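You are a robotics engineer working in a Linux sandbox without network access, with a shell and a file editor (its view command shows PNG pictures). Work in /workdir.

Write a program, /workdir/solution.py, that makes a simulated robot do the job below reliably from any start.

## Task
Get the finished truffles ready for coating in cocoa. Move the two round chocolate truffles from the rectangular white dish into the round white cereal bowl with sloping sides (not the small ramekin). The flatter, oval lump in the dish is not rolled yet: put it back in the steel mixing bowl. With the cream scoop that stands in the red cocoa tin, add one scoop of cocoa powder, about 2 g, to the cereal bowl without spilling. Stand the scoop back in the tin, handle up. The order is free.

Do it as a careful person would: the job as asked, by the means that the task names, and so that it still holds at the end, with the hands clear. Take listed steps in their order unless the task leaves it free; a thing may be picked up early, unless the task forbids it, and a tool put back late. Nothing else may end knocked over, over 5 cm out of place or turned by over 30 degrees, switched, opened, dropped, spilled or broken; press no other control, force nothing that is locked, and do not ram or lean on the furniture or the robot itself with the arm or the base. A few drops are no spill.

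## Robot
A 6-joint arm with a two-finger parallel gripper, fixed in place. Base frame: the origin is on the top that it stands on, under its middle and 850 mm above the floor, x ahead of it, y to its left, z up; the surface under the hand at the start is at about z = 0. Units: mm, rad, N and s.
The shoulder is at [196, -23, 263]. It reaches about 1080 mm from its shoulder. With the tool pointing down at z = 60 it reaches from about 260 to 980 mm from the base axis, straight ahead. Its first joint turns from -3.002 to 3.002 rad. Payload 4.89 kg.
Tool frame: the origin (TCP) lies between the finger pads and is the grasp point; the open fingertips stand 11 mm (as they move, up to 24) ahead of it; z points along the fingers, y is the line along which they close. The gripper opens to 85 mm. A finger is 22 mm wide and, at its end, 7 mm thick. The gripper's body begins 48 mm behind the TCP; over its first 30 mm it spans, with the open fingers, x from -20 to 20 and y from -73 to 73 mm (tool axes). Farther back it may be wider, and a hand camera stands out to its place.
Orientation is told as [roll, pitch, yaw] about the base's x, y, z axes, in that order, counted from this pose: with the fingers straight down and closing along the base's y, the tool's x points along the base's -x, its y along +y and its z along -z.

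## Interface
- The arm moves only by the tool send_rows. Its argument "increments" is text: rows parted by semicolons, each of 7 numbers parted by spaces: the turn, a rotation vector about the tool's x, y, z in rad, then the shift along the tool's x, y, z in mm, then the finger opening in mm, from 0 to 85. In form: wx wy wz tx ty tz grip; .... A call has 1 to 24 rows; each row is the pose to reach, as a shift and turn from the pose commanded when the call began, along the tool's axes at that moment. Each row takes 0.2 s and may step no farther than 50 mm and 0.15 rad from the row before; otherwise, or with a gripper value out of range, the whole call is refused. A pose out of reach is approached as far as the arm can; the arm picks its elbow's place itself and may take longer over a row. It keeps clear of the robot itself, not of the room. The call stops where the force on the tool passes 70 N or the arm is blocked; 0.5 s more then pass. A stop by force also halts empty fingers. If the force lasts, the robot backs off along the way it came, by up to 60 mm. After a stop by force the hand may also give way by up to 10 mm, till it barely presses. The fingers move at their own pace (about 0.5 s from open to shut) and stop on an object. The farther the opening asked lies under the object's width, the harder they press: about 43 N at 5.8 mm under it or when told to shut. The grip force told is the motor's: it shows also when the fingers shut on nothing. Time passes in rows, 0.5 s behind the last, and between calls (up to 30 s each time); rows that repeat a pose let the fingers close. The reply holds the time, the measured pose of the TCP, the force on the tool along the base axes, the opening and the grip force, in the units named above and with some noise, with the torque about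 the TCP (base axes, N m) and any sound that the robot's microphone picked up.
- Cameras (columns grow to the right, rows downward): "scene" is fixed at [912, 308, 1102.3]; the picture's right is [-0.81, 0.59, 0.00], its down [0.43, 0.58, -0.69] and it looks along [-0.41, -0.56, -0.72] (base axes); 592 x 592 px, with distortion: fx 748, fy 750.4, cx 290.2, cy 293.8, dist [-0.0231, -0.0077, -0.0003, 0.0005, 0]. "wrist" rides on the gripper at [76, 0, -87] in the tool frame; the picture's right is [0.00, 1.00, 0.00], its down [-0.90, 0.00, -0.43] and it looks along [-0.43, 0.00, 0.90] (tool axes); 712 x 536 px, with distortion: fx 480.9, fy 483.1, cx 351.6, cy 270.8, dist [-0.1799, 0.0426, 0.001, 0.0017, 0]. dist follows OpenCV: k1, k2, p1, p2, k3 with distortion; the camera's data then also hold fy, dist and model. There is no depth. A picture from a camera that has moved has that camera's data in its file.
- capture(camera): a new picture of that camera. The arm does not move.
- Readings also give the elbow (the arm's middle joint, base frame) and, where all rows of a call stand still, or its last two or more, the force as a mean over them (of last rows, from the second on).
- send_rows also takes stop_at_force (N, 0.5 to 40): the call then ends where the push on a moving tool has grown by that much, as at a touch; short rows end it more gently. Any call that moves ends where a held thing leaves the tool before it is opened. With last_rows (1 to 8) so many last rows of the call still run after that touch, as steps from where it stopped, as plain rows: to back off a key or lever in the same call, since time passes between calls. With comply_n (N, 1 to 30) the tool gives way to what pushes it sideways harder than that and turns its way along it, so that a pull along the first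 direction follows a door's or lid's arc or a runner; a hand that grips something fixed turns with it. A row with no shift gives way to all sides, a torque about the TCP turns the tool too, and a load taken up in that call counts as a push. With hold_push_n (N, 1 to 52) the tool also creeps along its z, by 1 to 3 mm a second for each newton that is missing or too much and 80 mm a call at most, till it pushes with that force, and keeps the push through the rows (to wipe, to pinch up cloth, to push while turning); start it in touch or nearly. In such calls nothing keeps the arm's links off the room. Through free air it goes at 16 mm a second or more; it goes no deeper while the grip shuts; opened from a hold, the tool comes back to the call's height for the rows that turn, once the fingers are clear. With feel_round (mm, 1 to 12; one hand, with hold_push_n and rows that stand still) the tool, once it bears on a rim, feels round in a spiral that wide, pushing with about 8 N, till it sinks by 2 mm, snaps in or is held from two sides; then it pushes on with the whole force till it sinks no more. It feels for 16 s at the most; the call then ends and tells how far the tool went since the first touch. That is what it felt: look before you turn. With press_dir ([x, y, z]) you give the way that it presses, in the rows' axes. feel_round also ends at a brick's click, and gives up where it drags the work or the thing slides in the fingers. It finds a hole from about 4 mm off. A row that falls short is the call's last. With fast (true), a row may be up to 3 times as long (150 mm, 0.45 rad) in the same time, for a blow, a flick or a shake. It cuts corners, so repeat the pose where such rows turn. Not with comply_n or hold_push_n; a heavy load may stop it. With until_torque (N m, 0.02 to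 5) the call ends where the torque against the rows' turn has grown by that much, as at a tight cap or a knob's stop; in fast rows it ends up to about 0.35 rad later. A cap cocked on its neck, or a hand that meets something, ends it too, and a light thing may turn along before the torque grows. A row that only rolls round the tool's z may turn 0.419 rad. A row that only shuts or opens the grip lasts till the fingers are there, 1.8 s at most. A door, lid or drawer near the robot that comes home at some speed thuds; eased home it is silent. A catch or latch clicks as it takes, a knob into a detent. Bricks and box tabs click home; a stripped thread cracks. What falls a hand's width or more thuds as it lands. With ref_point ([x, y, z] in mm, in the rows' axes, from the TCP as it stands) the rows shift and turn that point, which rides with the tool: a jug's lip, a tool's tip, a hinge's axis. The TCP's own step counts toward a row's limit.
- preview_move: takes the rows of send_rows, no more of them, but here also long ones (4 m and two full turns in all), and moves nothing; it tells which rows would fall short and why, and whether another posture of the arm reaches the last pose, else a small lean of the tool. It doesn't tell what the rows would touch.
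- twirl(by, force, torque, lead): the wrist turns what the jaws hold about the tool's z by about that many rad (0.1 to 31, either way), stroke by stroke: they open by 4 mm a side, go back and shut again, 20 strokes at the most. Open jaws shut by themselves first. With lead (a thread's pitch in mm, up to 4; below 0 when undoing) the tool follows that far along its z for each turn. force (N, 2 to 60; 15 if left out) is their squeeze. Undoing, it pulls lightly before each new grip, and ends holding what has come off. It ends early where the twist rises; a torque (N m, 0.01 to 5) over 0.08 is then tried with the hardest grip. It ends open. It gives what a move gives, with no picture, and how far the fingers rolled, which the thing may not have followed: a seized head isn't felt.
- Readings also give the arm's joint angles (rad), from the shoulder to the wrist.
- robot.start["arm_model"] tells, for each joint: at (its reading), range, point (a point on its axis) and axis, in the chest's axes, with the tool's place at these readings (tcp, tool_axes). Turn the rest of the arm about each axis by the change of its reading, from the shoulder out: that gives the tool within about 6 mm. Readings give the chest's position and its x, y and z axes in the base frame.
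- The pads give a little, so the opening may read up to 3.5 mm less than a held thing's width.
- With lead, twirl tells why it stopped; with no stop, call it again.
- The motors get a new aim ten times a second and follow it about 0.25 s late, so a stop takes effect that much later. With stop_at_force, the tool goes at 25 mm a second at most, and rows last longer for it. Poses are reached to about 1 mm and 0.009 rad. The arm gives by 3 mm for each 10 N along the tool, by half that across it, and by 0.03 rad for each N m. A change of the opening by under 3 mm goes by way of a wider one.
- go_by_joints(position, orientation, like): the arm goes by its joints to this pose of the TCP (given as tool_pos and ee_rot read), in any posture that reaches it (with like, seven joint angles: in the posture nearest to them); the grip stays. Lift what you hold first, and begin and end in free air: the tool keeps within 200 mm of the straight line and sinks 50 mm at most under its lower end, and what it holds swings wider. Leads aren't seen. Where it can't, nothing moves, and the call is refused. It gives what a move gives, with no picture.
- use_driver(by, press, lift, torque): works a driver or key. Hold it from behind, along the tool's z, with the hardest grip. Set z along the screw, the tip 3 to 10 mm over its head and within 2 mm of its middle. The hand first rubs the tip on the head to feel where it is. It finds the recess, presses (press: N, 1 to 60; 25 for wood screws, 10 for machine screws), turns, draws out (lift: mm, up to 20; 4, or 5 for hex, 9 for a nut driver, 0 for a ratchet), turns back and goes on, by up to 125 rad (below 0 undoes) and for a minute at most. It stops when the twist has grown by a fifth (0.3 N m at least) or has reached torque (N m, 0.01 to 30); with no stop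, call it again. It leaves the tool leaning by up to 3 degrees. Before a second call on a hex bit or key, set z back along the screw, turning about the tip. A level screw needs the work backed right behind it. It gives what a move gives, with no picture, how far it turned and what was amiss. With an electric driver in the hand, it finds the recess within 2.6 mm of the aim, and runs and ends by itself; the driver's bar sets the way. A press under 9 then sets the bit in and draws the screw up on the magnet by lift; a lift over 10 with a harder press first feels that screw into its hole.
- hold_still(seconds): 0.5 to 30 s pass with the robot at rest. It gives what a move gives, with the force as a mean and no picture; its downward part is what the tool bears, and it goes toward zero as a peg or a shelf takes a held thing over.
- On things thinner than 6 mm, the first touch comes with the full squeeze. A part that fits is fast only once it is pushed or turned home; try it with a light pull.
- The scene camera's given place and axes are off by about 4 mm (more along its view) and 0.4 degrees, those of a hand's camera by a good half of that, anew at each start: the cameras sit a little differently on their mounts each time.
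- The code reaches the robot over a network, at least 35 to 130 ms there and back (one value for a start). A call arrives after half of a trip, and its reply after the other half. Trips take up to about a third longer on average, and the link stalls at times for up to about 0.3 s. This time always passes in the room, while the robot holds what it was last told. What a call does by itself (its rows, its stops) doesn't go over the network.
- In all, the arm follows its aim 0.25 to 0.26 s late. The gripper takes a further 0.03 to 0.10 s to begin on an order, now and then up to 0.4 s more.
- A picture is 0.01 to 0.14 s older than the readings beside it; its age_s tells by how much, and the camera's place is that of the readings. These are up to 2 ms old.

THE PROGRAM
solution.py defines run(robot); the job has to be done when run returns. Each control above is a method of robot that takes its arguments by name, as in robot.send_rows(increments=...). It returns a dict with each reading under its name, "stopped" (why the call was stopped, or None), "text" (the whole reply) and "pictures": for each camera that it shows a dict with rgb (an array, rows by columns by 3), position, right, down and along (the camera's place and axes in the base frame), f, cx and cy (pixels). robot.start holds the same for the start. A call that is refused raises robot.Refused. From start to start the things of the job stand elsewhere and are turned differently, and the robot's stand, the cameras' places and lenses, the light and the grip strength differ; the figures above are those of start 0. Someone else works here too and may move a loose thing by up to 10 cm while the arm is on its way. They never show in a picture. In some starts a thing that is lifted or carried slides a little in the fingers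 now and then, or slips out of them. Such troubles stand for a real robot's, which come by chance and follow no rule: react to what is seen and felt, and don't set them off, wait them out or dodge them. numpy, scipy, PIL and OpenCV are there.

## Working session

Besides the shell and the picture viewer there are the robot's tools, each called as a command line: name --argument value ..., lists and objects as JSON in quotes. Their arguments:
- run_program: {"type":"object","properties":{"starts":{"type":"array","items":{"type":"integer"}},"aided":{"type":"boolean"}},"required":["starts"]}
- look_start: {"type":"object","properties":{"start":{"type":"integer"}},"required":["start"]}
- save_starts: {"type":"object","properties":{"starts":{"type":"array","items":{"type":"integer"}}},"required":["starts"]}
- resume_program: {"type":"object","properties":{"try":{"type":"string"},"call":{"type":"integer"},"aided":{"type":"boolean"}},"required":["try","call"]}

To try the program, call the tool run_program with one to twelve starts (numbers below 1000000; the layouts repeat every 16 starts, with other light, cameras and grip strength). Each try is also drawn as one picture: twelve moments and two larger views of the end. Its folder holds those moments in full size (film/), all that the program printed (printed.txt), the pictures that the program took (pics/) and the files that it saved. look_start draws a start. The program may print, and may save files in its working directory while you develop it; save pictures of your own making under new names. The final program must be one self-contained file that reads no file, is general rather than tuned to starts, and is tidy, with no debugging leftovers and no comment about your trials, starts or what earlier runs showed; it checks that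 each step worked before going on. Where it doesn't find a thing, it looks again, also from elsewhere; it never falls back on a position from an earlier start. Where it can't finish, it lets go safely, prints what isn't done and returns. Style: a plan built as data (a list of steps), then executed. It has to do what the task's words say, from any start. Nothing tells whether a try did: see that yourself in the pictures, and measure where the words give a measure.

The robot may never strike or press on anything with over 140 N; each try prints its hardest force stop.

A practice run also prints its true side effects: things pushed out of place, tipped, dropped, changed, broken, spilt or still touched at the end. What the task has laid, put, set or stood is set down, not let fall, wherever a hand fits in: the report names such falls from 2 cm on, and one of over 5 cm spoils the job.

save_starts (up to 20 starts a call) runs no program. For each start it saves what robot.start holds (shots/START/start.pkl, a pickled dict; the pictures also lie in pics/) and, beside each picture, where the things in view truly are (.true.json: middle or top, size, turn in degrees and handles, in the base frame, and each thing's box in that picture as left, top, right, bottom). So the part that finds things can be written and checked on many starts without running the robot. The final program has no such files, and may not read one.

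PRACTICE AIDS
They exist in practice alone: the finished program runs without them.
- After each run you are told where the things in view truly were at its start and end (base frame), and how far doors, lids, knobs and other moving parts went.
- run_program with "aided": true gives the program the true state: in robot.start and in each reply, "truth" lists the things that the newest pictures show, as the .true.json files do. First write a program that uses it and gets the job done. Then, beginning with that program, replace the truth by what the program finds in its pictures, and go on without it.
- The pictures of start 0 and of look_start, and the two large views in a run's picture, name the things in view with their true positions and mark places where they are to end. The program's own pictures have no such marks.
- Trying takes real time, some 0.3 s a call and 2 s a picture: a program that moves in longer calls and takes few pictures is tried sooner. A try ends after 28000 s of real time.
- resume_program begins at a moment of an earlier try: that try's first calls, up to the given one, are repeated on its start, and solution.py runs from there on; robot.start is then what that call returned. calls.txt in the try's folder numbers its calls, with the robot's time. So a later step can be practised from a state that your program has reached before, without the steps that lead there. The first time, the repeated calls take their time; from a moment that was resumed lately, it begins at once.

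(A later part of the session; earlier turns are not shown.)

```bash
cd /workdir && cat p2_vision.py
```

```text
# ---------------------------------------------------------------------- seeing

class View:
    """One picture with its camera's geometry."""

    def __init__(self, picture, shift=(0, 0, 0)):
        self.rgb = np.asarray(picture["rgb"], np.float32)
        self.origin = np.add(picture["position"], shift)
        self.axes = np.array([picture["right"], picture["down"], picture["along"]], float)
        self.matrix = np.array([[picture["f"], 0, picture["cx"]],
                                [0, picture.get("fy", picture["f"]), picture["cy"]],
                                [0, 0, 1]], float)
        self.dist = np.array(picture.get("dist", np.zeros(5)), float)

    def project(self, points):
        """Pixels of points; those far out of view land outside the picture."""
        local = (np.asarray(points, float) - self.origin) @ self.axes.T
        x, y = (local[..., i] / np.maximum(local[..., 2], 1) for i in (0, 1))
        k1, k2, p1, p2, k3 = self.dist
        r2 = x * x + y * y
        gain = 1 + r2 * (k1 + r2 * (k2 + r2 * k3))
        bent = np.stack([x * gain + 2 * p1 * x * y + p2 * (r2 + 2 * x * x),
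                         y * gain + 2 * p2 * x * y + p1 * (r2 + 2 * y * y)], -1)
        pixels = bent * np.diag(self.matrix)[:2] + self.matrix[:2, 2]
        return np.where((r2 < 1.6)[..., None], pixels, -99.0)

    def rays(self, pixels):
        pixels = np.asarray(pixels, float).reshape(-1, 1, 2)
        flat = cv2.undistortPointsIter(pixels, self.matrix, self.dist, None, None,
                                       (cv2.TERM_CRITERIA_COUNT, 20, 0)).reshape(-1, 2)
        rays = np.c_[flat, np.ones(len(flat))] @ self.axes
        return rays / np.linalg.norm(rays, axis=1, keepdims=True)

    def on_plane(self, pixels, z):
        rays = self.rays(pixels)
        return self.origin + rays * ((z - self.origin[2]) / rays[:, 2:])

    def sample(self, points):
        """Colours at a 2-D array of points, and which of the points are in view."""
        pixels = self.project(points).astype(np.float32)
        size = np.array(self.rgb.shape[1::-1])
        seen = ((pixels > 2) & (pixels < size - 3)).all(-1)
        return cv2.remap(self.rgb, pixels, None, cv2.INTER_LINEAR, borderMode=cv2.BORDER_REPLICATE), seen


def square(xy, z, reach, step):
    """A level square grid of points round xy; x grows with the columns."""
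    ticks = np.arange(-reach, reach + step, step)
    x, y = np.meshgrid(ticks + xy[0], ticks + xy[1])
    return np.stack([x, y, np.full_like(x, z)], -1)


def lift(xy, z):
    return np.concatenate([xy, np.full(xy.shape[:-1] + (1,), z)], -1)


def saturation(colours):
    return 1 - colours.min(-1) / np.maximum(colours.max(-1), 1)


def edge_directions(colours, seen):
    """Direction of the edge at each pixel, as a double-angle vector of length up to 1."""
    image = cv2.GaussianBlur(np.sqrt(colours), (0, 0), 0.8)
    gx, gy = cv2.Sobel(image, cv2.CV_32F, 1, 0) / 8, cv2.Sobel(image, cv2.CV_32F, 0, 1) / 8
    xx, yy, xy = (cv2.GaussianBlur(t.sum(-1), (0, 0), 0.8) for t in (gx * gx, gy * gy, gx * gy))
    weight = (seen / (xx + yy + 0.12)).astype(np.float32)
    return (xx - yy) * weight, 2 * xy * weight


def fit_rim(view, vessel):
    """The vessel moved onto the nearby edge, and the share of its rim in view that fits."""
    points, normals = vessel.outline()
    pixel = apart(view.origin, at(vessel.xy, vessel.height)) / view.matrix[0, 0]
    pose, share = np.r_[vessel.xy, vessel.angle, 0.0], 0.0
    for reach in (4 + 0.06 * vessel.half[0], 2 + 2 * pixel):
        axes = turn(Z, pose[2])[:2, :2].T
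        arm, out = (1 + pose[3]) * points @ axes, normals @ axes
        offsets = np.arange(-reach, reach, pixel / 2)
        across = (pose[:2] + arm)[:, None] + offsets[None, :, None] * out[:, None]
        colours, seen = view.sample(lift(across, vessel.height))
        colours = cv2.GaussianBlur(np.sqrt(colours), (7, 1), 1.5)
        contrast = np.linalg.norm(np.gradient(colours, axis=1), axis=-1)
        seen = seen.all(1)
        usable = seen & (contrast.max(1) > 0.12)
        if usable.sum() < 30:
            return vessel, 0.0
        misfit = offsets[contrast.argmax(1)][usable]
        slopes = np.c_[out, np.radians(arm[:, 0] * out[:, 1] - arm[:, 1] * out[:, 0]), (arm * out).sum(1)][usable]
        change = np.zeros(4)
        for spread in np.geomspace(reach, max(pixel, 0.8), 12):
            weighted = slopes.T / (1 + ((misfit - slopes @ change) / spread) ** 2)
            change = np.linalg.solve(weighted @ slopes + np.diag([0.01, 0.01, 0.1, 3000]), weighted @ misfit)
        pose += change
        share = (np.abs(misfit - slopes @ change) < 1.5 + pixel).sum() / seen.sum()
    return replace(vessel, xy=pose[:2], angle=pose[2], scale=1 + pose[3]), share * (abs(pose[3]) < 0.1)


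def has_right_colour(view, vessel):
    points = vessel.outline()[0] @ turn(Z, vessel.angle)[:2, :2].T
    rings = vessel.xy + np.linspace(0.45, 0.85, 5)[:, None, None] * points
    colours, seen = view.sample(lift(rings, vessel.height))
    if not seen.any():
        return False
    colour = np.median(colours[seen], axis=0)
    return (vessel.brightness[0] <= colour.max() <= vessel.brightness[1]
            and vessel.saturation[0] <= saturation(colour) <= vessel.saturation[1])


def find_vessel(view, vessel, around, reach, others=()):
    """The vessel where the picture shows its rim near a place and clear of others, or None."""
    step = max(vessel.half[0] / 40, 1.8)
    grid = square(around, vessel.height, reach + 1.3 * vessel.half[0], step)
    colours, seen = view.sample(grid)
    cos2, sin2 = edge_directions(colours, seen)
    points, normals = vessel.outline()
    best, best_angle = np.zeros(seen.shape, np.float32), np.zeros(seen.shape)
    margin = int(np.hypot(*vessel.half) / step) + 2
    cos2, sin2, visible = (np.pad(image, margin).astype(np.float32) for image in (cos2, sin2, seen))
    for angle in [0] if vessel.is_round else range(0, 180, 4):
        axes = turn(Z, angle)[:2, :2].T
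        score, in_view = np.zeros_like(best), np.zeros_like(best)
        for (column, row), (nx, ny) in zip(np.rint(points @ axes / step).astype(int)[::2] + margin,
                                           (normals @ axes).astype(np.float32)[::2]):
            window = np.s_[row:row + len(best), column:column + len(best)]
            score += (nx * nx - ny * ny) * cos2[window] + 2 * nx * ny * sin2[window]
            in_view += visible[window]
        score /= np.maximum(in_view, 0.3 * len(points))
        best_angle[score > best] = angle
        best = np.maximum(best, score)
    best[np.linalg.norm(grid[..., :2] - around, axis=-1) > reach] = 0
    peaks = np.argwhere((best > 0.42) & (best == cv2.dilate(best, np.ones((15, 15)))))
    for row, column in sorted(peaks, key=lambda peak: -best[tuple(peak)])[:12]:
        guess = replace(vessel, xy=grid[row, column, :2], angle=best_angle[row, column])
        is_free = all(other.outside(guess.xy) > 0.6 * vessel.half[1] for other in others)
        if is_free and has_right_colour(view, guess):
            found, share = fit_rim(view, guess)
            if share > 0.45:
                return found
    return None


@dataclass(frozen=True, eq=False)
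class Piece:
    """A piece of chocolate as seen from above."""
    xy: np.ndarray
    length: float
    width: float
    angle: float           # of its long axis
    shade: float           # its brightness over that of what it lies on
    fit: float             # share of its outline that shows as a sharp edge

    @property
    def elongation(self):
        return self.length / self.width

    def across(self, yaw):
        """Its width between fingers that come with this yaw."""
        return self.width + (self.length - self.width) * np.sin(np.radians(self.angle - yaw)) ** 2


def trace_piece(view, xy, z):
    """The piece round a place, from the sharp edge of its outline, or None."""
    middle = at(xy, z)
    sight = (middle - view.origin) / apart(middle, view.origin)
    away = toward(bearing(sight))
    stretch = np.eye(2) - (1 + 1 / sight[2]) * np.outer(away, away)
    angles, radii = np.arange(0, 360, 6.0), np.arange(0, 32, 0.4)
    spokes = toward(angles).T
    waves = np.c_[np.ones(len(angles)), spokes, toward(2 * angles).T]
    for _ in range(5):
        points = lift(xy + radii[None, :, None] * (spokes @ stretch)[:, None], z)
        colours, seen = view.sample(points)
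        seen &= view.project(points)[..., 1] < FINGERTIP_ROW * len(view.rgb)
        if not seen[:, radii < 20].all():
            return None
        blue = grey_opening(colours[..., 2], (3, 11)) + 12
        rise = np.log(np.roll(blue, -3, 1) / np.roll(blue, 3, 1))
        rise *= seen & (radii > 8) & (radii < 29)
        edge = rise.argmax(1)
        shape = np.r_[np.median(radii[edge]), np.zeros(4)]
        for spread in (6, 4, 3, 2, 1.5, 1, 1):
            weighted = waves.T / (1 + ((radii[edge] - waves @ shape) / spread) ** 2)
            shape = np.linalg.solve(weighted @ waves, weighted @ radii[edge])
        xy = xy + shape[1:3] @ stretch
        if np.hypot(*shape[1:3]) < 0.7:
            break
    else:
        return None
    sharp = (rise.max(1) > 0.22) & (np.abs(radii[edge] - waves @ shape) < 2.5)
    oval = np.hypot(*shape[3:])
    length, width = 2 * (shape[0] + oval), 2 * (shape[0] - oval)
    if sharp.mean() < 0.6 or not (18 < width < 39 and 27 < length < min(52, 2.3 * width)):
        return None
    shade = np.median(colours[:, radii < 10, 0]) / np.median(colours[:, -1, 0])
    return Piece(xy, length, width, bearing(shape[3:]) / 2, shade, sharp.mean())


def find_pieces(view, around, z, reach):
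    """The dark, truffle-sized things within reach of a place, taken to lie at height z."""
    grid = square(around, z, reach + 30, 1.0)
    colours, seen = view.sample(grid)
    blue = cv2.medianBlur(colours[..., 2].astype(np.uint8), 7)
    ground = cv2.morphologyEx(blue, cv2.MORPH_CLOSE, np.ones((56, 56)))
    shade = cv2.GaussianBlur(np.log((blue + 12.0) / (ground + 12.0)), (0, 0), 5)
    clear = seen & (view.project(grid)[..., 1] < FINGERTIP_ROW * len(view.rgb))
    spots = 6 * np.argwhere((clear & (shade < -0.4))[::6, ::6])
    traced, pieces = [], []
    for row, column in sorted(spots, key=lambda spot: shade[tuple(spot)])[:120]:
        xy = grid[row, column, :2]
        if not any(other.fit > 0.85 and apart(xy, other.xy) < 20 for other in traced):
            traced += filter(None, [trace_piece(view, xy, z)])
    for piece in sorted(traced, key=lambda piece: -piece.fit):
        if all(apart(piece.xy, other.xy) > 22 for other in pieces):
            pieces.append(piece)
    return [piece for piece in pieces if apart(piece.xy, around) < reach]


def piece_in_hand(view, tcp, axes):
    """Where along the tool a piece between the pads seems to begin and end, or None."""
    ahead, across = np.meshgrid(np.arange(-30.0, 62), np.linspace(-7, 7, 9), indexing="ij")
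    colours, _ = view.sample(tcp + np.stack([0 * ahead, across, ahead], -1) @ axes.T)
    dark = np.r_[False, median_filter(np.median(colours.max(-1), axis=1), 7) < 75, False]
    runs = np.flatnonzero(np.diff(dark)).reshape(-1, 2)
    for first, last in runs:
        near, far = ahead[first, 0], ahead[last - 1, 0]
        if far - near > 30 and near < 10 and far > 15:
            return np.array([near, far])
    return None


def outline_contrast(view, points, outwards, gap):
    """How much whiter the picture is just inside an outline than just outside it, from 0 to 1."""
    inner, seen = view.sample(points - gap * outwards)
    outer, _ = view.sample(points + gap * outwards)
    inner, outer = (np.maximum(colours[..., 2] - 0.4 * colours[..., 0], 0) for colours in (inner, outer))
    return (np.clip((inner - outer) / (inner + outer + 25), -0.1, 0.4) / 0.4 * seen).mean(-1)


def handle_direction(ring, heading, tin):
    """From the ring down the handle, for a scoop whose cup is in the middle of the tin."""
    lean = tin.xy + 1.3 * np.moveaxis(toward(heading), 0, -1) - ring[..., :2]
    drop = np.sqrt(np.maximum(CUP_REACH ** 2 - (lean ** 2).sum(-1, keepdims=True), 1))
    return np.concatenate([lean, -drop], -1) / CUP_REACH


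def ring_fit(views, tin, guesses, gap):
    """For each guess (x, y, z, heading) of the scoop's ring, how well the pictures agree."""
    ring, heading = guesses[:, :3], guesses[:, 3]
    along = handle_direction(ring, heading, tin)
    side = np.cross(lift(toward(heading).T, 0), along)
    side /= np.linalg.norm(side, axis=1, keepdims=True)
    cos, sin = toward(np.arange(25, 336, 5.0))[:, None, :, None]
    radial = cos * along[:, None] + sin * side[:, None]
    tangent = cos * side[:, None] - sin * along[:, None]
    middle = ring[:, None] + RING_RADIUS * radial
    fits = []
    for view in views:
        out = np.cross(tangent, middle - view.origin)
        out *= np.sign((out * radial).sum(-1, keepdims=True)) / np.linalg.norm(out, axis=-1, keepdims=True)
        fits.append(outline_contrast(view, middle + RING_TUBE * out, out, gap))
    return np.mean(fits, axis=0)


def find_ring(views, tin):
    """Middle of the scoop's ring above the tin, the way its cup faces, and how well that fits."""
    lean, radius, z, twist = (grid.ravel() for grid in np.meshgrid(
        np.arange(0, 360, 4.0), np.arange(28, 44, 3.0), np.arange(168, 187, 4.5), np.arange(-60, 61, 20.0)))
    guesses = np.c_[tin.xy + radius[:, None] * toward(lean).T, z, lean - 180 + twist]
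    fits = np.concatenate([ring_fit(views, tin, part, 2.5) for part in np.array_split(guesses, 10)])
    best = guesses[(fits - 0.008 * (z - z.min()) - 0.002 * np.abs(twist)).argmax()]
    moves = np.stack(np.meshgrid(*[np.arange(-3, 4)] * 4), -1).reshape(-1, 4) * [1, 1, 1, 4]
    for size, gap in ((1.5, 2.5), (0.8, 1.8), (0.4, 1.2), (0.2, 1.2)):
        guesses = best + size * moves
        fits = ring_fit(views, tin, guesses, gap)
        best = guesses[fits > fits.max() - 0.01].mean(0)
    return best[:3], wrap(best[3]), fits.max()


def find_cup(view, tcp, axes, expected):
    """The cup's middle in tool axes, seen from the side against the tin's mouth, or None."""
    swing, sway = (grid.ravel() for grid in np.meshgrid(np.arange(-45, 46, 1.0), np.arange(-8, 8.1, 0.5)))
    places = np.c_[swing, sway + expected[1], np.sqrt(np.dot(expected, expected) - swing ** 2)]
    middles = tcp + places @ axes.T
    sideways = np.cross(axes[:, 1], middles - view.origin)
    sideways /= np.linalg.norm(sideways, axis=1, keepdims=True)
    cos, sin = toward(np.arange(-85, 86, 5.0))[:, None, :, None]
    out = sin * sideways[:, None] - cos * axes[:, 1]
    fits = outline_contrast(view, middles[:, None] + (CUP_RADIUS - 1.5) * out, out, 2.0)
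    return places[fits > fits.max() - 0.03].mean(0) if fits.max() > 0.55 else None


def is_cocoa(colours, white):
    """Which colours are those of cocoa powder, given that of something white beside it."""
    red, green, blue = np.moveaxis(np.maximum(colours, 1) / white, -1, 0)
    return (red > 0.24) & (red < 0.8) & (green > 0.48 * red) & (green < 0.8 * red) & (blue > 0.78 * green)


def heap_on_cup(view, tcp, axes, cup):
    """Area in square mm of the cocoa that stands over the cup's rim, seen from the side."""
    middle = tcp + axes @ cup
    sideways = np.cross(axes[:, 1], middle - view.origin)
    sideways /= np.linalg.norm(sideways)
    across, over = np.meshgrid(np.arange(-24, 24, 0.5), np.arange(-12, 18, 0.5))
    colours, _ = view.sample(middle + across[..., None] * sideways + over[..., None] * axes[:, 1])
    white = np.median(colours[(over < -6) & (np.abs(across) < 10)], axis=0)
    cocoa = cv2.morphologyEx(np.uint8(is_cocoa(colours, white) & (over > -3)), cv2.MORPH_OPEN, np.ones((4, 4)))
    return cocoa.sum() / 4


def brown_area(view, bowl):
    """Area in square mm that chocolate and cocoa cover in the cereal bowl."""
    grid = square(bowl.xy, 16, 55, 0.5)
    colours = cv2.medianBlur(view.sample(grid)[0], 5)
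    inside = np.linalg.norm(grid[..., :2] - bowl.xy, axis=-1) < 55
    red, green, blue = np.moveaxis(colours / np.percentile(colours[inside], 75, axis=0), -1, 0)
    brown = np.uint8(((blue < 0.25) | (green < 0.85 * red)) & inside)
    return cv2.morphologyEx(brown, cv2.MORPH_CLOSE, np.ones((9, 9))).sum() / 4
```

```bash
cd /workdir && cat p3_arm.py
```

```text
# ---------------------------------------------------------------------- moving

FINGERS_DOWN = np.diag([-1.0, 1.0, -1.0])
WIDE_OPEN = 85
CLEAR_Z = 245           # with the TCP this high the fingers pass over everything


def pose(point, yaw, roll=0.0):
    return np.r_[point, roll, 0.0, yaw]


def axes_of(target):
    return Rotation.from_euler("xyz", target[3:], degrees=True).as_matrix() @ FINGERS_DOWN


def drawn_back(target, distance):
    """The pose moved back along its own fingers."""
    return target - np.r_[distance * axes_of(target)[:, 2], 0, 0, 0]


def within_reach(xy, radius=880):
    """The place, or the nearest to it at which the arm can also rise high."""
    return xy * min(1, radius / np.linalg.norm(xy))


def usable_yaws(xy, yaw, period):
    """The yaws that differ from yaw by whole periods and that the wrist can take over a place."""
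    middle = bearing(xy) - 12
    return [y for y in yaw % period + period * np.arange(-360 // period, 360 // period) if abs(y - middle) < 150]


def hand_outline(opening):
    """Points on the outside of the fingers, the gripper's body and the camera, in tool axes."""
    gap = opening / 2
    sections = ((11, gap + 7, 21), (11, gap + 9, 0), (11, gap + 16, -15), (11, gap + 26, -30),
                (20, 73, -48), (38, 60, -78), (38, 38, -130))
    points = [(i * x, j * y, z) for x, y, z in sections for i in (-1, 1) for j in (-1, 1)]
    return np.array(points + [(CAMERA_OUT + 22, y, 22 - CAMERA_BACK) for y in (-22, 22)], float)


class Hand:
    """The arm, steered by poses (x, y, z, roll, pitch, yaw) of the TCP or of a held tool's tip."""

    def __init__(self, robot):
        self.robot = robot
        self.opening = WIDE_OPEN
        self.camera_error = np.zeros(3)
        self.steer()
        self.read(robot.start)

    def read(self, reply, aim=None):
        """Take the readings. Rows count from the commanded place, which is the aim unless the arm stopped."""
        self.tcp = np.array(reply["tool_pos"], float)
        reached = aim is not None and not reply["stopped"] and apart(aim, self.tcp) < 4
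        self.commanded = aim + 0.3 * (self.tcp - aim) if reached else self.tcp
        self.axes = Rotation.from_euler("xyz", reply["ee_rot"]).as_matrix() @ FINGERS_DOWN
        self.width = reply["width"]
        self.wrist_yaw = np.degrees(reply["joint angles"][0] - reply["joint angles"][-1])

    def steer(self, tip=(0, 0, 0)):
        """From now on, poses are those of this point in tool axes and of the line to it."""
        self.tip = np.array(tip, float)
        self.swing = turn(Y, np.degrees(np.arctan2(tip[0], tip[2])))

    @property
    def pose(self):
        roll, pitch, yaw = Rotation.from_matrix(self.axes @ self.swing @ FINGERS_DOWN).as_euler("xyz", degrees=True)
        yaw = self.wrist_yaw + wrap(yaw - self.wrist_yaw)
        return np.r_[self.commanded + self.axes @ self.tip, roll, pitch, yaw]

    def tool_at(self, target):
        axes = axes_of(target) @ self.swing.T
        return target[:3] - axes @ self.tip, axes

    def row(self, target):
        tcp, axes = self.tool_at(target)
        numbers = np.r_[Rotation.from_matrix(self.axes.T @ axes).as_rotvec(), (tcp - self.commanded) @ self.axes]
        return " ".join(f"{number:.4f}" for number in numbers) + f" {self.opening:.1f}"

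    def move(self, *targets, stride=44, guard=None):
        """Go through the poses in straight lines. With a guard in N, tell whether a touch ended it."""
        path, last = [], self.pose
        for target in targets:
            rows = max(apart(last[:3], target[:3]) / stride, apart(last[3:], target[3:]) / min(7.5, stride / 3.5))
            path += list(np.linspace(last, target, int(rows) + 2)[1:])
            last = target
        options = {"stop_at_force": guard} if guard else {}
        for first in range(0, len(path), 22):
            part = path[first:first + 22]
            reply = self.robot.send_rows(increments="; ".join(map(self.row, part + part[-1:] * 2)), **options)
            aim = self.tool_at(part[-1])[0]
            self.read(reply, aim)
            if reply["stopped"]:
                if guard and "as much as was asked" in reply["stopped"]:
                    return True
                raise Trouble(reply["stopped"])
            if apart(self.tcp, aim) > 8 or apart(self.pose[3:], part[-1][3:]) > 3:
                raise OutOfReach("the arm did not reach its aim")
        return False

    def shift(self, by, **options):
        return self.move(self.pose + np.r_[by, 0, 0, 0], **options)

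    def grip(self, opening):
        self.opening = float(np.clip(opening, 0, WIDE_OPEN))
        rows = "; ".join([f"0 0 0 0 0 0 {self.opening:.1f}"] * 3)
        self.read(self.robot.send_rows(increments=rows), self.commanded)

    def look(self):
        return View(self.robot.capture(camera="wrist")["pictures"]["wrist"], self.axes @ self.camera_error)

    def nearest_yaw(self, xy, yaw, period):
        return min(usable_yaws(xy, yaw, period) or [wrap(yaw)], key=lambda y: abs(y - self.pose[5]))
```

```bash
cd /workdir && cat p4_job.py
```

```text
# --------------------------------------------------------------------- the job

LOOK_HEIGHT = {DISH: 250, BOWL: 130, STEEL: 160, TIN: 120}    # of the TCP over the rim

SPARE_OPENING = 16      # by which the open fingers are wider than a piece

CARRY_ROLL = 30         # the scoop's lean from upright with the cup's mouth turned up
POUR_ROLL = -45
DRAW_ROLL = 12
STAND_ROLL = 14
LAY_ROLL = 50
CUP_CLEAR_Z = 200       # with its middle this high the cup passes over everything
POUR_Z = 60             # of the cup's middle beside the truffles
LEAST_HEAP = 28         # square mm of cocoa over the cup's rim
FAIR_HEAP = 95          # a cup with a bigger heap holds well over 2 g
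TRIM_ROLLS = (-12, -15, -18, -20, -22, -24)


@dataclass(frozen=True)
class Sort:
    """How one sort of piece is gripped."""
    middle: float          # height of its middle
    ahead: float           # of its middle from the TCP
    widest: float
    squeeze: float

    def grip_pose(self, piece, floor, lean, yaw):
        z = floor + self.middle + 11 * abs(np.sin(np.radians(lean)))
        return drawn_back(np.r_[piece.xy, z, 0, lean, yaw], self.ahead)


TRUFFLE = Sort(middle=TRUFFLE_RADIUS, ahead=11, widest=34, squeeze=4)
LUMP = Sort(middle=12, ahead=13, widest=48, squeeze=5)


@dataclass
class Load:
    """A piece in the fingers."""
    source: np.ndarray     # the pose in which it was gripped
    lift: float            # from its underside up to the TCP
    width: float
    extent: np.ndarray     # where it showed between the pads after the lift


class Job:
    def __init__(self, robot):
        self.robot = robot
        self.hand = Hand(robot)
        self.home = self.hand.pose
        self.known = {}          # vessel kind -> the vessel where it was last seen
        self.load = None
        self.losses = []         # places over which a piece left the fingers
        self.misses = 0          # grips made since the last piece was set down
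        self.lump_is_back = False
        self.brown = 0.0         # area covered in the cereal bowl before the cocoa
        self.has_scoop = False
        self.scoop_yaw = 0.0     # with which the scoop stood in the tin
        self.tipped = False      # whether the scoop has been tipped over the cereal bowl

    # Finding the vessels

    def spot(self, view, kind, around, reach):
        """Note and return a vessel if the picture shows it."""
        others = [vessel for other, vessel in self.known.items() if other not in (kind, PROCESSOR)]
        found = find_vessel(view, kind, around, reach, others)
        if found:
            self.known[kind] = found
        return found

    def survey(self, picture=None, kinds=VESSELS):
        view = View(picture or self.robot.start["pictures"]["scene"])
        for kind in kinds:
            self.spot(view, kind, view.on_plane(view.matrix[:2, 2], 0)[0, :2], 750)

    def travel(self, target):
        """Go up, across and down to a pose; a held piece is kept as low as the way allows."""
        start = self.hand.pose
        z = CUP_CLEAR_Z if self.has_scoop else CLEAR_Z
        if self.load and TIN in self.known:
            way = np.linspace(start[:2], target[:2], 30)
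            z = 48 + max([BOWL.top] + [v.top for v in self.known.values() if v.outside(way).min() < 100])
        if not self.has_scoop and apart(start[:2], target[:2]) < 50 and apart(start[3:], target[3:]) < 20:
            z = 0
        up, over = start.copy(), target.copy()
        up[2], over[2] = max(start[2], z), max(target[2], z)
        corners = [corner for corner, end in ((up, start), (over, target)) if corner[2] > end[2] + 1]
        self.hand.move(*corners, target, stride=16 if self.has_scoop else 30 if self.load else 44)

    def look_at(self, xy, z, height, yaw=None):
        """A picture of the place (xy, z) with the hand at a height above it, or as near as it gets."""
        if self.has_scoop:
            target = pose(at(xy, CUP_CLEAR_Z), self.hand.pose[5] if yaw is None else yaw, CARRY_ROLL)
        else:
            yaw = bearing(xy) - 45 if yaw is None else yaw
            back = 0.3 * (height + CAMERA_BACK) - CAMERA_OUT
            target = pose(at(xy - back * toward(yaw), z + height), yaw)
        with suppress(OutOfReach):
            self.travel(target)
        return self.hand.look()

    def stand_clear(self):
        """Go back to where the hand began, which is out of the way."""
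        if self.has_scoop:
            self.travel(pose(at(self.home, CUP_CLEAR_Z), self.home[5], CARRY_ROLL))
        else:
            self.travel(self.home)

    def places_to_look(self, kind):
        """Places and heights from which to look for a vessel, the likeliest first."""
        if kind in self.known:
            yield self.known[kind].xy, 60 if self.load and kind is BOWL else LOOK_HEIGHT[kind]
            yield self.known[kind].xy, 360 - kind.height
        self.known.pop(kind, None)
        self.stand_clear()
        self.survey(self.robot.capture(camera="scene")["pictures"]["scene"], [kind])
        if kind in self.known:
            yield self.known[kind].xy, 340 - kind.height
        for radius, angles in ((520, range(-76, 51, 25)), (760, range(40, -81, -20))):
            for angle in angles:
                yield radius * toward(angle), 380 - kind.height

    def locate(self, kind, yaw=None):
        """Hover over a vessel; return it and the picture that shows it."""
        for xy, height in self.places_to_look(kind):
            for _ in range(3):
                view = self.look_at(xy, kind.height, height, yaw)
                found = self.spot(view, kind, xy, 180)
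                if not found:
                    break
                if apart(found.xy, xy) < 25:
                    return found, view
                xy = found.xy
        raise Trouble(f"the {kind.name} is not to be seen")

    def confirm(self, kind):
        """Take a picture and return it if it shows the vessel's rim where it was last seen."""
        view = self.hand.look()
        found, share = fit_rim(view, self.known[kind])
        if share < (0.7 if kind is TIN else 0.45) or apart(found.xy, self.known[kind].xy) > 6:
            raise Trouble(f"the {kind.name} is not where it was")
        return view

    def align_camera(self):
        """Measure the wrist camera's mounting error by seeing the cereal bowl from two sides."""
        self.hand.camera_error = np.zeros(3)
        bowl, _ = self.locate(BOWL)
        yaw, middles, rises = self.hand.nearest_yaw(bowl.xy, bearing(bowl.xy) - 100, 360), [], []
        for side in (yaw + 180, yaw):
            view = self.look_at(bowl.xy, BOWL.height, 150, side)
            seen = find_vessel(view, BOWL, bowl.xy, 30)
            if not seen:
                raise Trouble("the cereal bowl is not where it was")
            middles.append(view.origin[:2] + (seen.xy - view.origin[:2]) / seen.scale)
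            rises.append((view.origin[2] - BOWL.height) * (1 / seen.scale - 1))
        error = at((middles[0] - middles[1]) / 2, np.mean(rises))
        if np.linalg.norm(error[:2]) > 12 or abs(rises[0] - rises[1]) > 5:
            raise Trouble("the two looks at the cereal bowl disagree")
        self.hand.camera_error = error @ self.hand.axes
        self.known[BOWL] = replace(bowl, xy=np.mean(middles, axis=0))

    # The pieces of chocolate

    def pieces_in(self, kind, yaw=None):
        vessel, view = self.locate(kind, yaw)
        pieces = find_pieces(view, vessel.xy, kind.floor + TRUFFLE_RADIUS, np.hypot(*kind.half))
        return [piece for piece in pieces if vessel.outside(piece.xy) < -15]

    def bowl_holds(self, count):
        """Whether so many truffles show in the cereal bowl; shadows may hide one, so look from three sides."""
        if len(self.pieces_in(BOWL)) >= count:
            return True
        return any(len(self.pieces_in(BOWL, bearing(self.known[BOWL].xy) + side)) >= count for side in (20, -110))

    def strays(self):
        """Look by look, the pieces that lie on the table where one was lost or round the dish."""
        for xy in self.losses + [self.known[DISH].xy + 130 * toward(angle) for angle in (90, 180, 270, 0)]:
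            xy = within_reach(xy)
            yield [piece for piece in find_pieces(self.look_at(xy, 0, 300), xy, TRUFFLE_RADIUS, 220)
                   if piece.shade < 0.42 and piece.fit > 0.8
                   and all(vessel.outside(piece.xy) > -15 for vessel in self.known.values())]

    def room(self, target, opening, pieces=()):
        """How near the hand comes to a vessel or a piece when it goes along its fingers to a pose."""
        outline = target[:3] + hand_outline(opening) @ axes_of(target).T
        swept = np.concatenate([outline - back * axes_of(target)[:, 2] for back in range(0, 111, 10)])
        rooms = [vessel.clearance(swept, vessel.outside(target[:2]) < 0).min() for vessel in self.known.values()]
        for piece in pieces:
            rooms.append(np.linalg.norm(outline[:8, :2] - piece.xy, axis=1).min() - piece.length / 2 - 3)
        return min(rooms)

    def merit(self, target, opening, pieces=()):
        """Room counts most for a pose; then little lean and little turn."""
        turning = abs(target[5] - self.hand.pose[5])
        return min(self.room(target, opening, pieces), 14) - 0.2 * abs(target[4]) - 0.02 * turning

    def plan_grip(self, piece, others, floor, sort):
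        """Lean and yaw for a grip: across a flat lump, and from end to end of a truffle that is out of round."""
        def merit(angles):
            width = piece.across(angles[1])
            if sort is LUMP:
                awkward = 0.3 * width + 8 * abs(np.sin(np.radians(2 * (angles[1] - piece.angle))))
            else:
                awkward = -0.5 * width * (piece.elongation > 1.15)
            return self.merit(sort.grip_pose(piece, floor, *angles), width + SPARE_OPENING, others) - awkward
        return max(product((0, -12, 12, -25, 25), usable_yaws(piece.xy, piece.angle, 10)), key=merit)

    def pick(self, piece, others, floor, sort):
        hand = self.hand
        lean, yaw = self.plan_grip(piece, others, floor, sort)
        target = sort.grip_pose(piece, floor, lean, yaw)
        opening = piece.across(yaw) + SPARE_OPENING
        if self.room(target, opening, others) < 2:
            opening -= SPARE_OPENING / 2
        if floor == 0 and self.room(target, opening) < -3:
            raise Trouble("there is no room for the hand beside the piece")
        hand.opening = opening
        self.travel(drawn_back(target, 103))
        near = find_pieces(hand.look(), piece.xy, floor + sort.middle, 15)
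        if not near:
            raise Trouble("the piece is not where it was")
        target, width = sort.grip_pose(near[0], floor, lean, yaw), min(near[0].across(yaw), sort.widest)
        hand.move(drawn_back(target, 73))
        for waypoint in (drawn_back(target, 34), target):
            if hand.move(waypoint, stride=5, guard=4) and apart(hand.tcp, waypoint[:3]) > 4:
                raise Trouble("the fingers met something on the way down")
            if piece_in_hand(hand.look(), target[:3], hand.axes) is None:
                raise Trouble("the piece is not between the fingers")
        hand.grip(width - sort.squeeze - min(0.7 * self.misses, 2))
        self.misses += 1
        self.load = Load(target, hand.tcp[2] - floor, width, None)
        hand.move(drawn_back(hand.pose, 85), stride=15)
        self.load.extent = self.check_load(hand.look())

    def check_load(self, view):
        extent = piece_in_hand(view, self.hand.tcp, self.hand.axes)
        if extent is None:
            raise Trouble("the piece is not in the fingers")
        return extent

    def sag(self, view):
        """How far the held piece has slid down in the fingers since it was lifted."""
        extent = self.check_load(view)
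        return 0.0 if self.load.extent is None else float(np.clip((extent - self.load.extent).min(), 0, 15))

    def release(self):
        hand, load = self.hand, self.load
        self.load, self.misses = None, 0
        hand.grip(max(load.width, hand.width + 3) + 5)
        hand.shift(40 * Z, stride=10)
        hand.shift(75 * Z)
        hand.grip(50)

    def fetch(self, sort, choose, in_dish):
        """Pick up the piece that choose takes out of those in the dish, or else of those on the table."""
        for on_table in chain([[]], self.strays()):
            piece = choose(in_dish + on_table)
            if piece:
                others = [other for other in in_dish + on_table if other is not piece]
                return self.pick(piece, others, DISH.floor if piece in in_dish else 0, sort)
        raise Trouble("it is not to be seen")

    def return_lump(self):
        def the_lump(pieces):
            lump = max(pieces, key=lambda piece: piece.elongation, default=None)
            return lump if lump and (len(pieces) > TRUFFLES or lump.elongation > LUMP_ELONGATION) else None

        fell_in = self.losses and STEEL in self.known and self.known[STEEL].outside(self.losses[0]) < -20
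        if self.load or not fell_in:
            if not self.load:
                self.fetch(LUMP, the_lump, self.pieces_in(DISH))
            self.set_down_lump()
        self.lump_is_back = True

    def set_down_lump(self):
        """Lower the held lump in the middle of the mixing bowl until it touches the mix."""
        hand = self.hand
        steel, view = self.locate(STEEL)
        yaw, lowest = hand.pose[5], STEEL.floor + self.load.lift + self.sag(view)
        hand.move(pose(at(steel.xy, STEEL.height + 50), yaw), stride=30)
        self.check_load(hand.look())
        hand.move(pose(at(steel.xy, lowest), yaw), stride=5, guard=2.5)
        if hand.tcp[2] > lowest + 40:
            raise Trouble("the hand met something above the mix")
        spot = hand.tcp[:2]
        self.release()
        steel, view = self.locate(STEEL)
        if piece_in_hand(view, hand.tcp, hand.axes) is not None or steel.outside(spot) > -20:
            self.losses.insert(0, spot)
            raise Trouble("the lump did not stay in the mixing bowl")

    def move_truffle(self, count):
        """Bring the number of truffles in the cereal bowl up to count."""
        def rolled(pieces):
            return [piece for piece in pieces if self.lump_is_back or piece.elongation < LUMP_ELONGATION]

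        def the_roundest(pieces):
            return min(rolled(pieces), key=lambda piece: piece.elongation, default=None)

        if not self.load:
            in_dish = self.pieces_in(DISH)
            if len(rolled(in_dish)) + count <= TRUFFLES and self.bowl_holds(count):
                return
            self.fetch(TRUFFLE, the_roundest, in_dish)
        self.set_down_truffle()
        if not self.bowl_holds(count):
            raise Trouble("too few truffles show in the cereal bowl")

    def set_down_truffle(self):
        """Set the held truffle on the bowl's floor, beside the middle and opposite one that lies there."""
        hand = self.hand
        inside = self.pieces_in(BOWL)
        middle, z = self.known[BOWL].xy, BOWL.floor + self.load.lift + 2
        if inside:
            way = bearing(middle - inside[0].xy)
            spot = inside[0].xy + (inside[0].length / 2 + TRUFFLE_RADIUS + 2) * toward(way)
            spot = middle + (spot - middle) * min(1, 21 / max(apart(spot, middle), 1))
            yaws = usable_yaws(spot, way, 180)
        else:
            spot, yaws = middle, usable_yaws(middle, 0, 10)
        yaw = max(yaws, key=lambda yaw: self.merit(pose(at(spot, z), yaw), self.load.width + 5))
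        if not inside:
            spot = middle - (TRUFFLE_RADIUS + 1) * toward(yaw)
        self.travel(pose(at(spot, 125), yaw))
        z += self.sag(self.confirm(BOWL))
        if hand.move(pose(at(spot, 88), yaw), stride=5, guard=2):
            raise Trouble("the hand met something over the bowl")
        self.confirm(BOWL)
        if hand.move(pose(at(spot, z), yaw), stride=5, guard=2.5) and hand.tcp[2] > z + 15:
            raise Trouble("the hand met something above the bowl's floor")
        self.release()

    # The scoop

    def find_scoop(self):
        """The tin, the middle of the scoop's ring above it and the way the cup faces."""
        tin, from_above = self.locate(TIN)
        self.hand.opening = WIDE_OPEN
        side = bearing(find_ring([from_above], tin)[0][:2] - tin.xy)
        for _ in range(5):
            yaw = self.hand.nearest_yaw(tin.xy, side + 180, 360)
            self.travel(pose(at(tin.xy + 60 * toward(side), CLEAR_Z + 10), yaw))
            ring, heading, fit = find_ring([from_above, self.confirm(TIN)], tin)
            lean = bearing(ring[:2] - tin.xy)
            facing = abs(wrap(lean - side)) < 35
            if facing and fit > 0.52:
                return tin, ring, heading
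            side = lean if fit > 0.4 and not facing else side + 100
        raise Trouble("the scoop does not stand in the tin")

    def take_scoop(self):
        hand = self.hand
        tin, ring, heading = self.find_scoop()
        along = handle_direction(ring, heading, tin)
        roll = np.degrees(np.arcsin(along[:2] @ toward(heading)))
        target = pose(ring - 12 * along, hand.nearest_yaw(tin.xy, heading - 90, 360), roll)
        hand.opening = 40
        self.travel(drawn_back(target, 75))
        self.confirm(TIN)
        if hand.move(target, stride=5, guard=3):
            raise Trouble("the fingers met something on the way to the scoop")
        hand.grip(0)
        if not 5 < hand.width < 13:
            hand.grip(40)
            raise Trouble("the fingers missed the scoop's ring")
        self.has_scoop, self.scoop_yaw = True, target[5]
        hand.steer((CUP_REACH + 12) * along @ hand.axes + 2 * Y)

    def cup_in_tin(self, ahead, z, roll):
        """The pose with the cup at a height in or over the tin, ahead of its middle as the cup faces."""
        return pose(at(self.known[TIN].xy + ahead * toward(self.scoop_yaw + 90), z), self.scoop_yaw, roll)

    def inspect_cup(self):
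        """Hold the cup against the tin's dark mouth, note how it sits in the hand and return its heap."""
        hand = self.hand
        target = self.cup_in_tin(-7, TIN.height + 32, 15)
        hand.move(target - np.r_[9 * toward(target[5]), 0, 0, 0, 0], stride=12)
        view = self.confirm(TIN)
        cup = find_cup(view, hand.tcp, hand.axes, hand.tip)
        if cup is None:
            raise Trouble("the scoop's cup is not to be seen")
        hand.steer((cup[0], hand.tip[1], cup[2]))
        return heap_on_cup(view, hand.tcp, hand.axes, cup)

    def lower_cup(self, ahead, roll):
        """Take the cup from over the tin down to its floor."""
        hand = self.hand
        hand.move(self.cup_in_tin(0, TIN.height + 28, roll), stride=12)
        for z, highest in ((110, 120), (22, 55)):
            hand.move(self.cup_in_tin(ahead, z, roll), stride=5, guard=3)
            if hand.pose[2] > highest:
                raise Trouble("the scoop met something on the way into the tin")
            self.confirm(TIN)

    def draw_up(self):
        """Lift the cup straight up through the cocoa, which fills it."""
        heights = (max(30, self.hand.pose[2]), TIN.height + 25)
        self.hand.move(*(self.cup_in_tin(4.5, z, DRAW_ROLL) for z in heights), stride=8)

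    def tip_in_tin(self, roll):
        """Tip the cup for a moment in the tin's mouth, where all that falls from it goes back."""
        upright = self.cup_in_tin(-3, TIN.height + 10, 8)
        self.hand.move(upright, self.cup_in_tin(-3, TIN.height, roll), stride=14)
        self.robot.hold_still(seconds=1)
        self.hand.move(upright, stride=14)

    def dig(self):
        """Fill the cup anew: empty it, sweep it twice across the tin's floor and bring it up along the wall."""
        self.tip_in_tin(POUR_ROLL)
        self.lower_cup(-8, 6)
        z = self.hand.pose[2] + 1
        sweeps = ((22, z, 21), (22, z + 15, 24), (-10, z + 25, 6), (-10, z, 5), (22, z, 21))
        rise = ((22, z + 35, 28), (12, 110, 28), (4.5, TIN.height + 25, 28))
        for way, stride in ((sweeps, 5), (rise, 8)):
            self.hand.move(*(self.cup_in_tin(*point) for point in way), stride=stride)

    def trim_heap(self):
        """Tip an overfull cup further each time, until enough of its heap has broken off."""
        heap = self.inspect_cup()
        excess = 0.8 * (heap - FAIR_HEAP)
        for roll in TRIM_ROLLS:
            if excess <= 0:
                break
            self.tip_in_tin(roll)
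            before, heap = heap, self.inspect_cup()
            excess -= max(before - heap, 0)

    def plan_pour(self):
        """Place and yaw for the cup: low beside the truffles if both are seen, else higher over the bowl's middle."""
        bowl, view = self.locate(BOWL, bearing(self.known.get(BOWL, self.known[TIN]).xy) - 5)
        yaw = bearing(bowl.xy) - 5
        truffles = find_pieces(view, bowl.xy, BOWL.floor + TRUFFLE_RADIUS, 50)
        if len(truffles) < TRUFFLES:
            return bowl.xy, POUR_Z + 12, yaw
        spots = bowl.xy + 20 * toward(np.arange(0, 360, 10)).T
        return max(spots, key=lambda spot: min(apart(spot, truffle.xy) for truffle in truffles)), POUR_Z, yaw

    def pour(self):
        hand = self.hand
        hand.move(self.cup_in_tin(4.5, CUP_CLEAR_Z, CARRY_ROLL), stride=10)
        spot, lowest, yaw = self.plan_pour()
        over, near, inside = (pose(at(spot, z), yaw, CARRY_ROLL) for z in (CUP_CLEAR_Z, 115, lowest))
        hand.move(over, near, stride=16)
        self.confirm(BOWL)
        if hand.move(inside, stride=5, guard=2):
            hand.shift(10 * Z)
        self.confirm(BOWL)
        place = hand.pose[:3]
        hand.move(pose(place, yaw, 0), stride=16)
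        self.confirm(BOWL)
        self.tipped = True
        for roll in (POUR_ROLL, POUR_ROLL - 12):
            hand.move(pose(place, yaw, roll), stride=16)
            self.robot.hold_still(seconds=0.5)
            if heap_on_cup(hand.look(), hand.tcp, hand.axes, hand.tip) < LEAST_HEAP:
                break
        hand.move(pose(place, yaw, CARRY_ROLL), over, stride=20)

    def add_cocoa(self):
        if self.has_scoop:
            self.locate(TIN, self.scoop_yaw)
        elif self.tipped:
            return
        else:
            self.take_scoop()
            self.draw_up()
            self.trim_heap()
        for _ in range(4):
            if self.inspect_cup() > LEAST_HEAP:
                return self.pour()
            if self.tipped:
                return
            self.dig()
        raise Trouble("the scoop comes up empty")

    def stand_scoop(self):
        if self.has_scoop:
            self.locate(TIN, self.scoop_yaw)
            self.inspect_cup()
            self.lower_cup(5, STAND_ROLL)
            self.release_scoop()
        self.find_scoop()

    def release_scoop(self):
        self.has_scoop = False
        self.hand.steer()
        self.hand.grip(30)
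        self.hand.move(drawn_back(self.hand.pose, 75), stride=15)
        self.hand.grip(WIDE_OPEN)

    # Checking and getting out of trouble

    def check_dish(self):
        if self.pieces_in(DISH):
            raise Trouble("a piece still lies in the dish")

    def measure_bowl(self):
        bowl, view = self.locate(BOWL)
        return brown_area(view, bowl)

    def note_bowl(self):
        self.brown = self.measure_bowl()

    def check_cocoa(self):
        if not self.tipped or self.measure_bowl() < self.brown + 100:
            raise Trouble("no cocoa shows in the cereal bowl")

    def recover(self):
        """Lift the hand into free air and find out whether it still holds anything."""
        hand = self.hand
        where = hand.tcp[:2].copy()
        hand.grip(hand.opening)
        if self.has_scoop and hand.width < 3:
            self.release_scoop()
        hand.shift(max((CUP_CLEAR_Z if self.has_scoop else 130) - hand.pose[2], 0) * Z, stride=12)
        if self.load and piece_in_hand(hand.look(), hand.tcp, hand.axes) is None:
            self.losses = [where, (where + self.load.source[:2]) / 2] + self.losses[:2]
            self.load = None
        if not self.load and not self.has_scoop:
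            hand.grip(50)

    def put_piece_back(self):
        """Set a held piece down where it was taken."""
        if self.load:
            self.travel(drawn_back(self.load.source, 100))
            self.hand.move(self.load.source, stride=5, guard=2.5)
            self.release()

    def lay_scoop_down(self):
        """Lay a scoop that is still held in the dish."""
        if self.has_scoop:
            dish, _ = self.locate(DISH)
            xy, yaw = within_reach(dish.xy, 840), bearing(dish.xy) - 5
            self.travel(pose(at(xy, CUP_CLEAR_Z), yaw, LAY_ROLL))
            self.hand.move(pose(at(xy, DISH.floor + 12), yaw, LAY_ROLL), stride=5, guard=2.5)
            self.release_scoop()


@dataclass(frozen=True)
class Step:
    name: str
    action: object
    arguments: tuple = ()
    attempts: int = 5
    let_go: object = None       # frees the hand if every attempt fails


PLAN = [
    Step("find the vessels", Job.survey),
    Step("align the wrist camera", Job.align_camera, attempts=3),
    Step("put the lump back in the mixing bowl", Job.return_lump, let_go=Job.put_piece_back),
    Step("move the first truffle to the cereal bowl", Job.move_truffle, (1,), let_go=Job.put_piece_back),
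    Step("move the second truffle to the cereal bowl", Job.move_truffle, (2,), let_go=Job.put_piece_back),
    Step("see the cereal bowl without cocoa", Job.note_bowl, attempts=2),
    Step("see that the dish is empty", Job.check_dish, attempts=2),
    Step("add a scoop of cocoa to the cereal bowl", Job.add_cocoa),
    Step("stand the scoop back in the tin", Job.stand_scoop, let_go=Job.lay_scoop_down),
    Step("see the cocoa in the cereal bowl", Job.check_cocoa, attempts=2),
    Step("take the hand clear", Job.stand_clear, attempts=2),
]


def attempt(job, name, action, *arguments):
    try:
        action(job, *arguments)
        return True
    except (Trouble, job.robot.Refused) as trouble:
        print(f"{name}: {trouble}")
        return False


def carry_out(job, step):
    for _ in range(step.attempts):
        if attempt(job, step.name, step.action, *step.arguments):
            return True
        attempt(job, "recover", Job.recover)
    if step.let_go:
        attempt(job, "let go", step.let_go)
    return False


def run(robot):
    job = Job(robot)
    undone = [step.name for step in PLAN if not carry_out(job, step)]
    print("Not done: " + "; ".join(undone) if undone else "All done.")
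```

```bash
cd /workdir && cat tv.py mont.py ed.py dev.py | head -150; ls runs/042_start318 runs/042_start318/pics | head -100; cat runs/042_start318/printed.txt; head -60 runs/042_start318/calls.txt
```

```text
import pickle,glob,json,sys,time,os
exec(open('p1_head.py').read()+open('p2_vision.py').read())
NAMES={'white ceramic dish':DISH,'cereal bowl':BOWL,'steel mixing bowl':STEEL,'red cocoa tin':TIN,'food processor bowl':PROCESSOR}
def truth(s):
    t=json.load(open(f'shots/{s%16}/pics/000_scene.true.json'))['things']; T={x['name']:np.array(x['centre'][:2]) for x in t if 'centre' in x}
    T['white ceramic dish']=T['red cocoa tin']+[107,-474]; T['food processor bowl']=T['red cocoa tin']+[-197,-111]+ 25*np.array([-.42,-.9])
    return T
def shot(s,c='scene'): return View(pickle.load(open(f'shots/{s}/start.pkl','rb'))['pictures'][c])
def pv(r,n,c='wrist'): return View(pickle.load(open(f'runs/{r}/{n}.pkl','rb'))['pictures'][c])
def fmt(f,t): return '   --    ' if f is None else '%4.0f,%4.0f'%tuple(f.xy-t)
def pic(r,n,shift=(0,0,0)):
    f=glob.glob(f'runs/{r}/pics/{n:03d}_*.png')[0]; d=json.load(open(f[:-4]+'.json')); d['rgb']=cv2.imread(f)[...,::-1]
    return View(d,shift)
CAM=np.array([[0,1,0],[-0.903,0,-0.43],[-0.43,0,0.903]])
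def tool(v):
    R=v.axes.T@CAM; return v.origin-R@[76,0,-87],R
def im(v): return np.ascontiguousarray(v.rgb[...,::-1].astype(np.uint8))
def caps(r):
    """log call number -> View (with camera error applied after alignment)"""
    L=open(f'runs/{r}/log.txt').read().split('\n'); files=[f for f in sorted(glob.glob(f'runs/{r}/pics/*.png')) if not os.path.basename(f).startswith('000')]
    out={}; err=np.zeros(3); k=0
    for i,l in enumerate(L):
        if l.startswith('camera error'): err=np.array(l.split('[')[1].strip(' ]').split(),float)
        if ' capture ' in l:
            f=files[k]; k+=1; d=json.load(open(f[:-4]+'.json')); d['rgb']=cv2.imread(f)[...,::-1]
            v=View(d)
            if 'wrist' in l: v.tcp,v.R=tool(v); v.origin=v.origin+v.R@err
            j=i+1; v.res=[]
            while j<len(L) and L[j].startswith('    '): v.res.append(L[j].strip()); j+=1
            out[int(l.split()[0])]=v
    return out
import cv2,numpy as np,sys
def mont(files,cols,out,scale=1.0,labels=None):
    ims=[cv2.imread(f) if isinstance(f,str) else f for f in files]
    ims=[cv2.resize(i,None,fx=scale,fy=scale,interpolation=cv2.INTER_AREA if scale<1 else cv2.INTER_CUBIC) for i in ims]
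    h=max(i.shape[0] for i in ims);w=max(i.shape[1] for i in ims)
    rows=(len(ims)+cols-1)//cols
    M=np.zeros((rows*h,cols*w,3),np.uint8)
    for k,i in enumerate(ims):
        y,x=k//cols*h,k%cols*w
        M[y:y+i.shape[0],x:x+i.shape[1]]=i
        if labels: cv2.putText(M,str(labels[k]),(x+4,y+18),0,0.6,(0,255,255),2)
    cv2.imwrite(out,M)
import pickle
def pk(run,name,cam='wrist'):
    import glob
    d=sorted(glob.glob(f'runs/{run:03d}_*'))[0] if isinstance(run,int) else 'runs/'+run
    return pickle.load(open(f'{d}/{name}.pkl','rb'))['pictures'][cam]
def bgr(d,g=1.0): return (255*(d['rgb'][...,::-1]/255.)**g).astype(np.uint8)
import re
def sub(f,a,b):
    s=open(f).read(); assert s.count(a)==1,(f,a,s.count(a)); open(f,'w').write(s.replace(a,b))
def between(f,a,b,new):
    s=open(f).read(); i=s.index(a); j=s.index(b,i) if b else len(s); open(f,'w').write(s[:i]+new+s[j:])
H='p1_head.py';V='p2_vision.py';A='p3_arm.py';J='p4_job.py'


# ---- practice only
import sys, time, json
np.set_printoptions(suppress=True)
_log = open('log.txt', 'w')
def _p(*a): print(*a, file=_log, flush=True)
def _wrap(name):
    f = globals()[name]
    def g(*a, **k):
        r = f(*a, **k); _p('   ', name, _short(r)); return r
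    globals()[name] = g
def _short(r):
    if isinstance(r, Vessel): return f'{r.name} {r.xy.round(1)} s{r.scale:.3f}'
    if isinstance(r, Piece): return f'({r.xy.round(1)} {r.length:.1f}x{r.width:.1f} a{r.angle:.0f} s{r.shade:.2f})'
    if isinstance(r, (list, tuple)): return ' '.join(map(_short, r))
    return str(None if r is None else np.round(r, 2))
for _n in ('find_vessel', 'find_pieces', 'piece_in_hand', 'find_ring', 'find_cup', 'heap_on_cup', 'brown_area'): _wrap(_n)
_confirm = Job.confirm
def _c(job, kind):
    look = job.hand.look
    def l():
        v = look(); f, sh = fit_rim(v, job.known[kind]); _p('    confirm', kind.name, (f.xy - job.known[kind].xy).round(1), round(sh, 2)); return v
    job.hand.look = l
    try: return _confirm(job, kind)
    finally: del job.hand.look
Job.confirm = _c
class _Spy:
    def __init__(s, r): s.r = r; s.start = r.start; s.Refused = r.Refused; s.n = 0
    def __getattr__(s, n):
        def g(**k):
            s.n += 1; r = getattr(s.r, n)(**k)
            if n == 'capture': _p(s.n, 'capture', k['camera'])
            elif n == 'send_rows': _p(s.n, r['clock'], r['tool_pos'], np.degrees(r['ee_rot']).round(1), 'c', k['increments'].split()[-1], 'w', r['width'], r['gripper_force'], 'F', r['force'], 'rows', k['increments'].count(';') + 1, k.get('stop_at_force', ''), r['stopped'] or '')
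            return r
        return g
_run, _carry = run, carry_out
def carry_out(job, step):
    _p('==', step.name); r = _carry(job, step)
    if 'align' in step.name: _p('camera error', job.hand.camera_error.round(1))
    return r
def run(robot): _run(_Spy(robot))
runs/042_start318:
calls.txt
film
film.png
log.txt
pics
printed.txt
solution.py

runs/042_start318/pics:
000_scene.json
000_scene.png
000_wrist.json
000_wrist.png
003_wrist.json
003_wrist.png
006_wrist.json
006_wrist.png
010_wrist.json
010_wrist.png
012_wrist.json
012_wrist.png
015_wrist.json
015_wrist.png
018_wrist.json
018_wrist.png
025_wrist.json
025_wrist.png
027_wrist.json
027_wrist.png
031_wrist.json
031_wrist.png
033_wrist.json
033_wrist.png
037_wrist.json
037_wrist.png
039_wrist.json
039_wrist.png
042_wrist.json
042_wrist.png
052_wrist.json
052_wrist.png
055_wrist.json
055_wrist.png
057_wrist.json
057_wrist.png
061_wrist.json
061_wrist.png
063_wrist.json
063_wrist.png
067_wrist.json
067_wrist.png
070_wrist.json
070_wrist.png
072_wrist.json
072_wrist.png
074_wrist.json
074_wrist.png
083_wrist.json
083_wrist.png
085_wrist.json
085_wrist.png
088_wrist.json
088_wrist.png
091_wrist.json
091_wrist.png
094_wrist.json
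094_wrist.png
097_wrist.json
097_wrist.png
100_wrist.json
100_wrist.png
102_wrist.json
102_wrist.png
104_wrist.json
104_wrist.png
113_wrist.json
113_wrist.png
115_wrist.json
115_wrist.png
117_wrist.json
117_wrist.png
120_wrist.json
120_wrist.png
122_wrist.json
122_wrist.png
125_wrist.json
125_wrist.png
127_wrist.json
127_wrist.png
133_wrist.json
133_wrist.png
139_wrist.json
139_wrist.png
141_wrist.json
141_wrist.png
145_wrist.json
145_wrist.png
147_wrist.json
147_wrist.png
put the lump back in the mixing bowl: the piece is not between the fingers
All done.
1 11.9 s send_rows
2 11.9 s capture
3 17.0 s send_rows
4 17.1 s capture
5 22.5 s send_rows
6 24.3 s send_rows
7 24.3 s capture
8 27.1 s send_rows
9 27.2 s capture
10 30.6 s send_rows
11 30.6 s capture
12 32.0 s send_rows
13 34.5 s send_rows
14 34.6 s capture
15 35.8 s send_rows
16 38.0 s send_rows
17 39.3 s send_rows
18 41.3 s send_rows
19 41.4 s capture
20 44.6 s send_rows
21 44.6 s capture
22 46.0 s send_rows
23 48.6 s send_rows
24 48.6 s capture
25 51.0 s send_rows
26 51.1 s capture
27 52.6 s send_rows
28 54.8 s send_rows
29 54.9 s capture
30 58.7 s send_rows
31 58.7 s capture
32 60.6 s send_rows
33 60.6 s capture
34 66.0 s send_rows
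35 67.1 s send_rows
36 68.5 s send_rows
37 70.4 s send_rows
38 71.8 s send_rows
39 73.2 s send_rows
40 74.7 s send_rows
41 74.8 s capture
42 77.5 s send_rows
43 77.5 s capture
44 81.4 s send_rows
45 81.5 s capture
46 82.8 s send_rows
47 85.3 s send_rows
48 85.4 s capture
49 87.8 s send_rows
50 87.9 s capture
51 89.3 s send_rows
52 91.4 s send_rows
53 91.5 s capture
54 94.1 s send_rows
55 94.2 s capture
56 95.8 s send_rows
57 95.8 s capture
58 98.5 s send_rows
59 98.5 s capture
60 101.7 s send_rows
```

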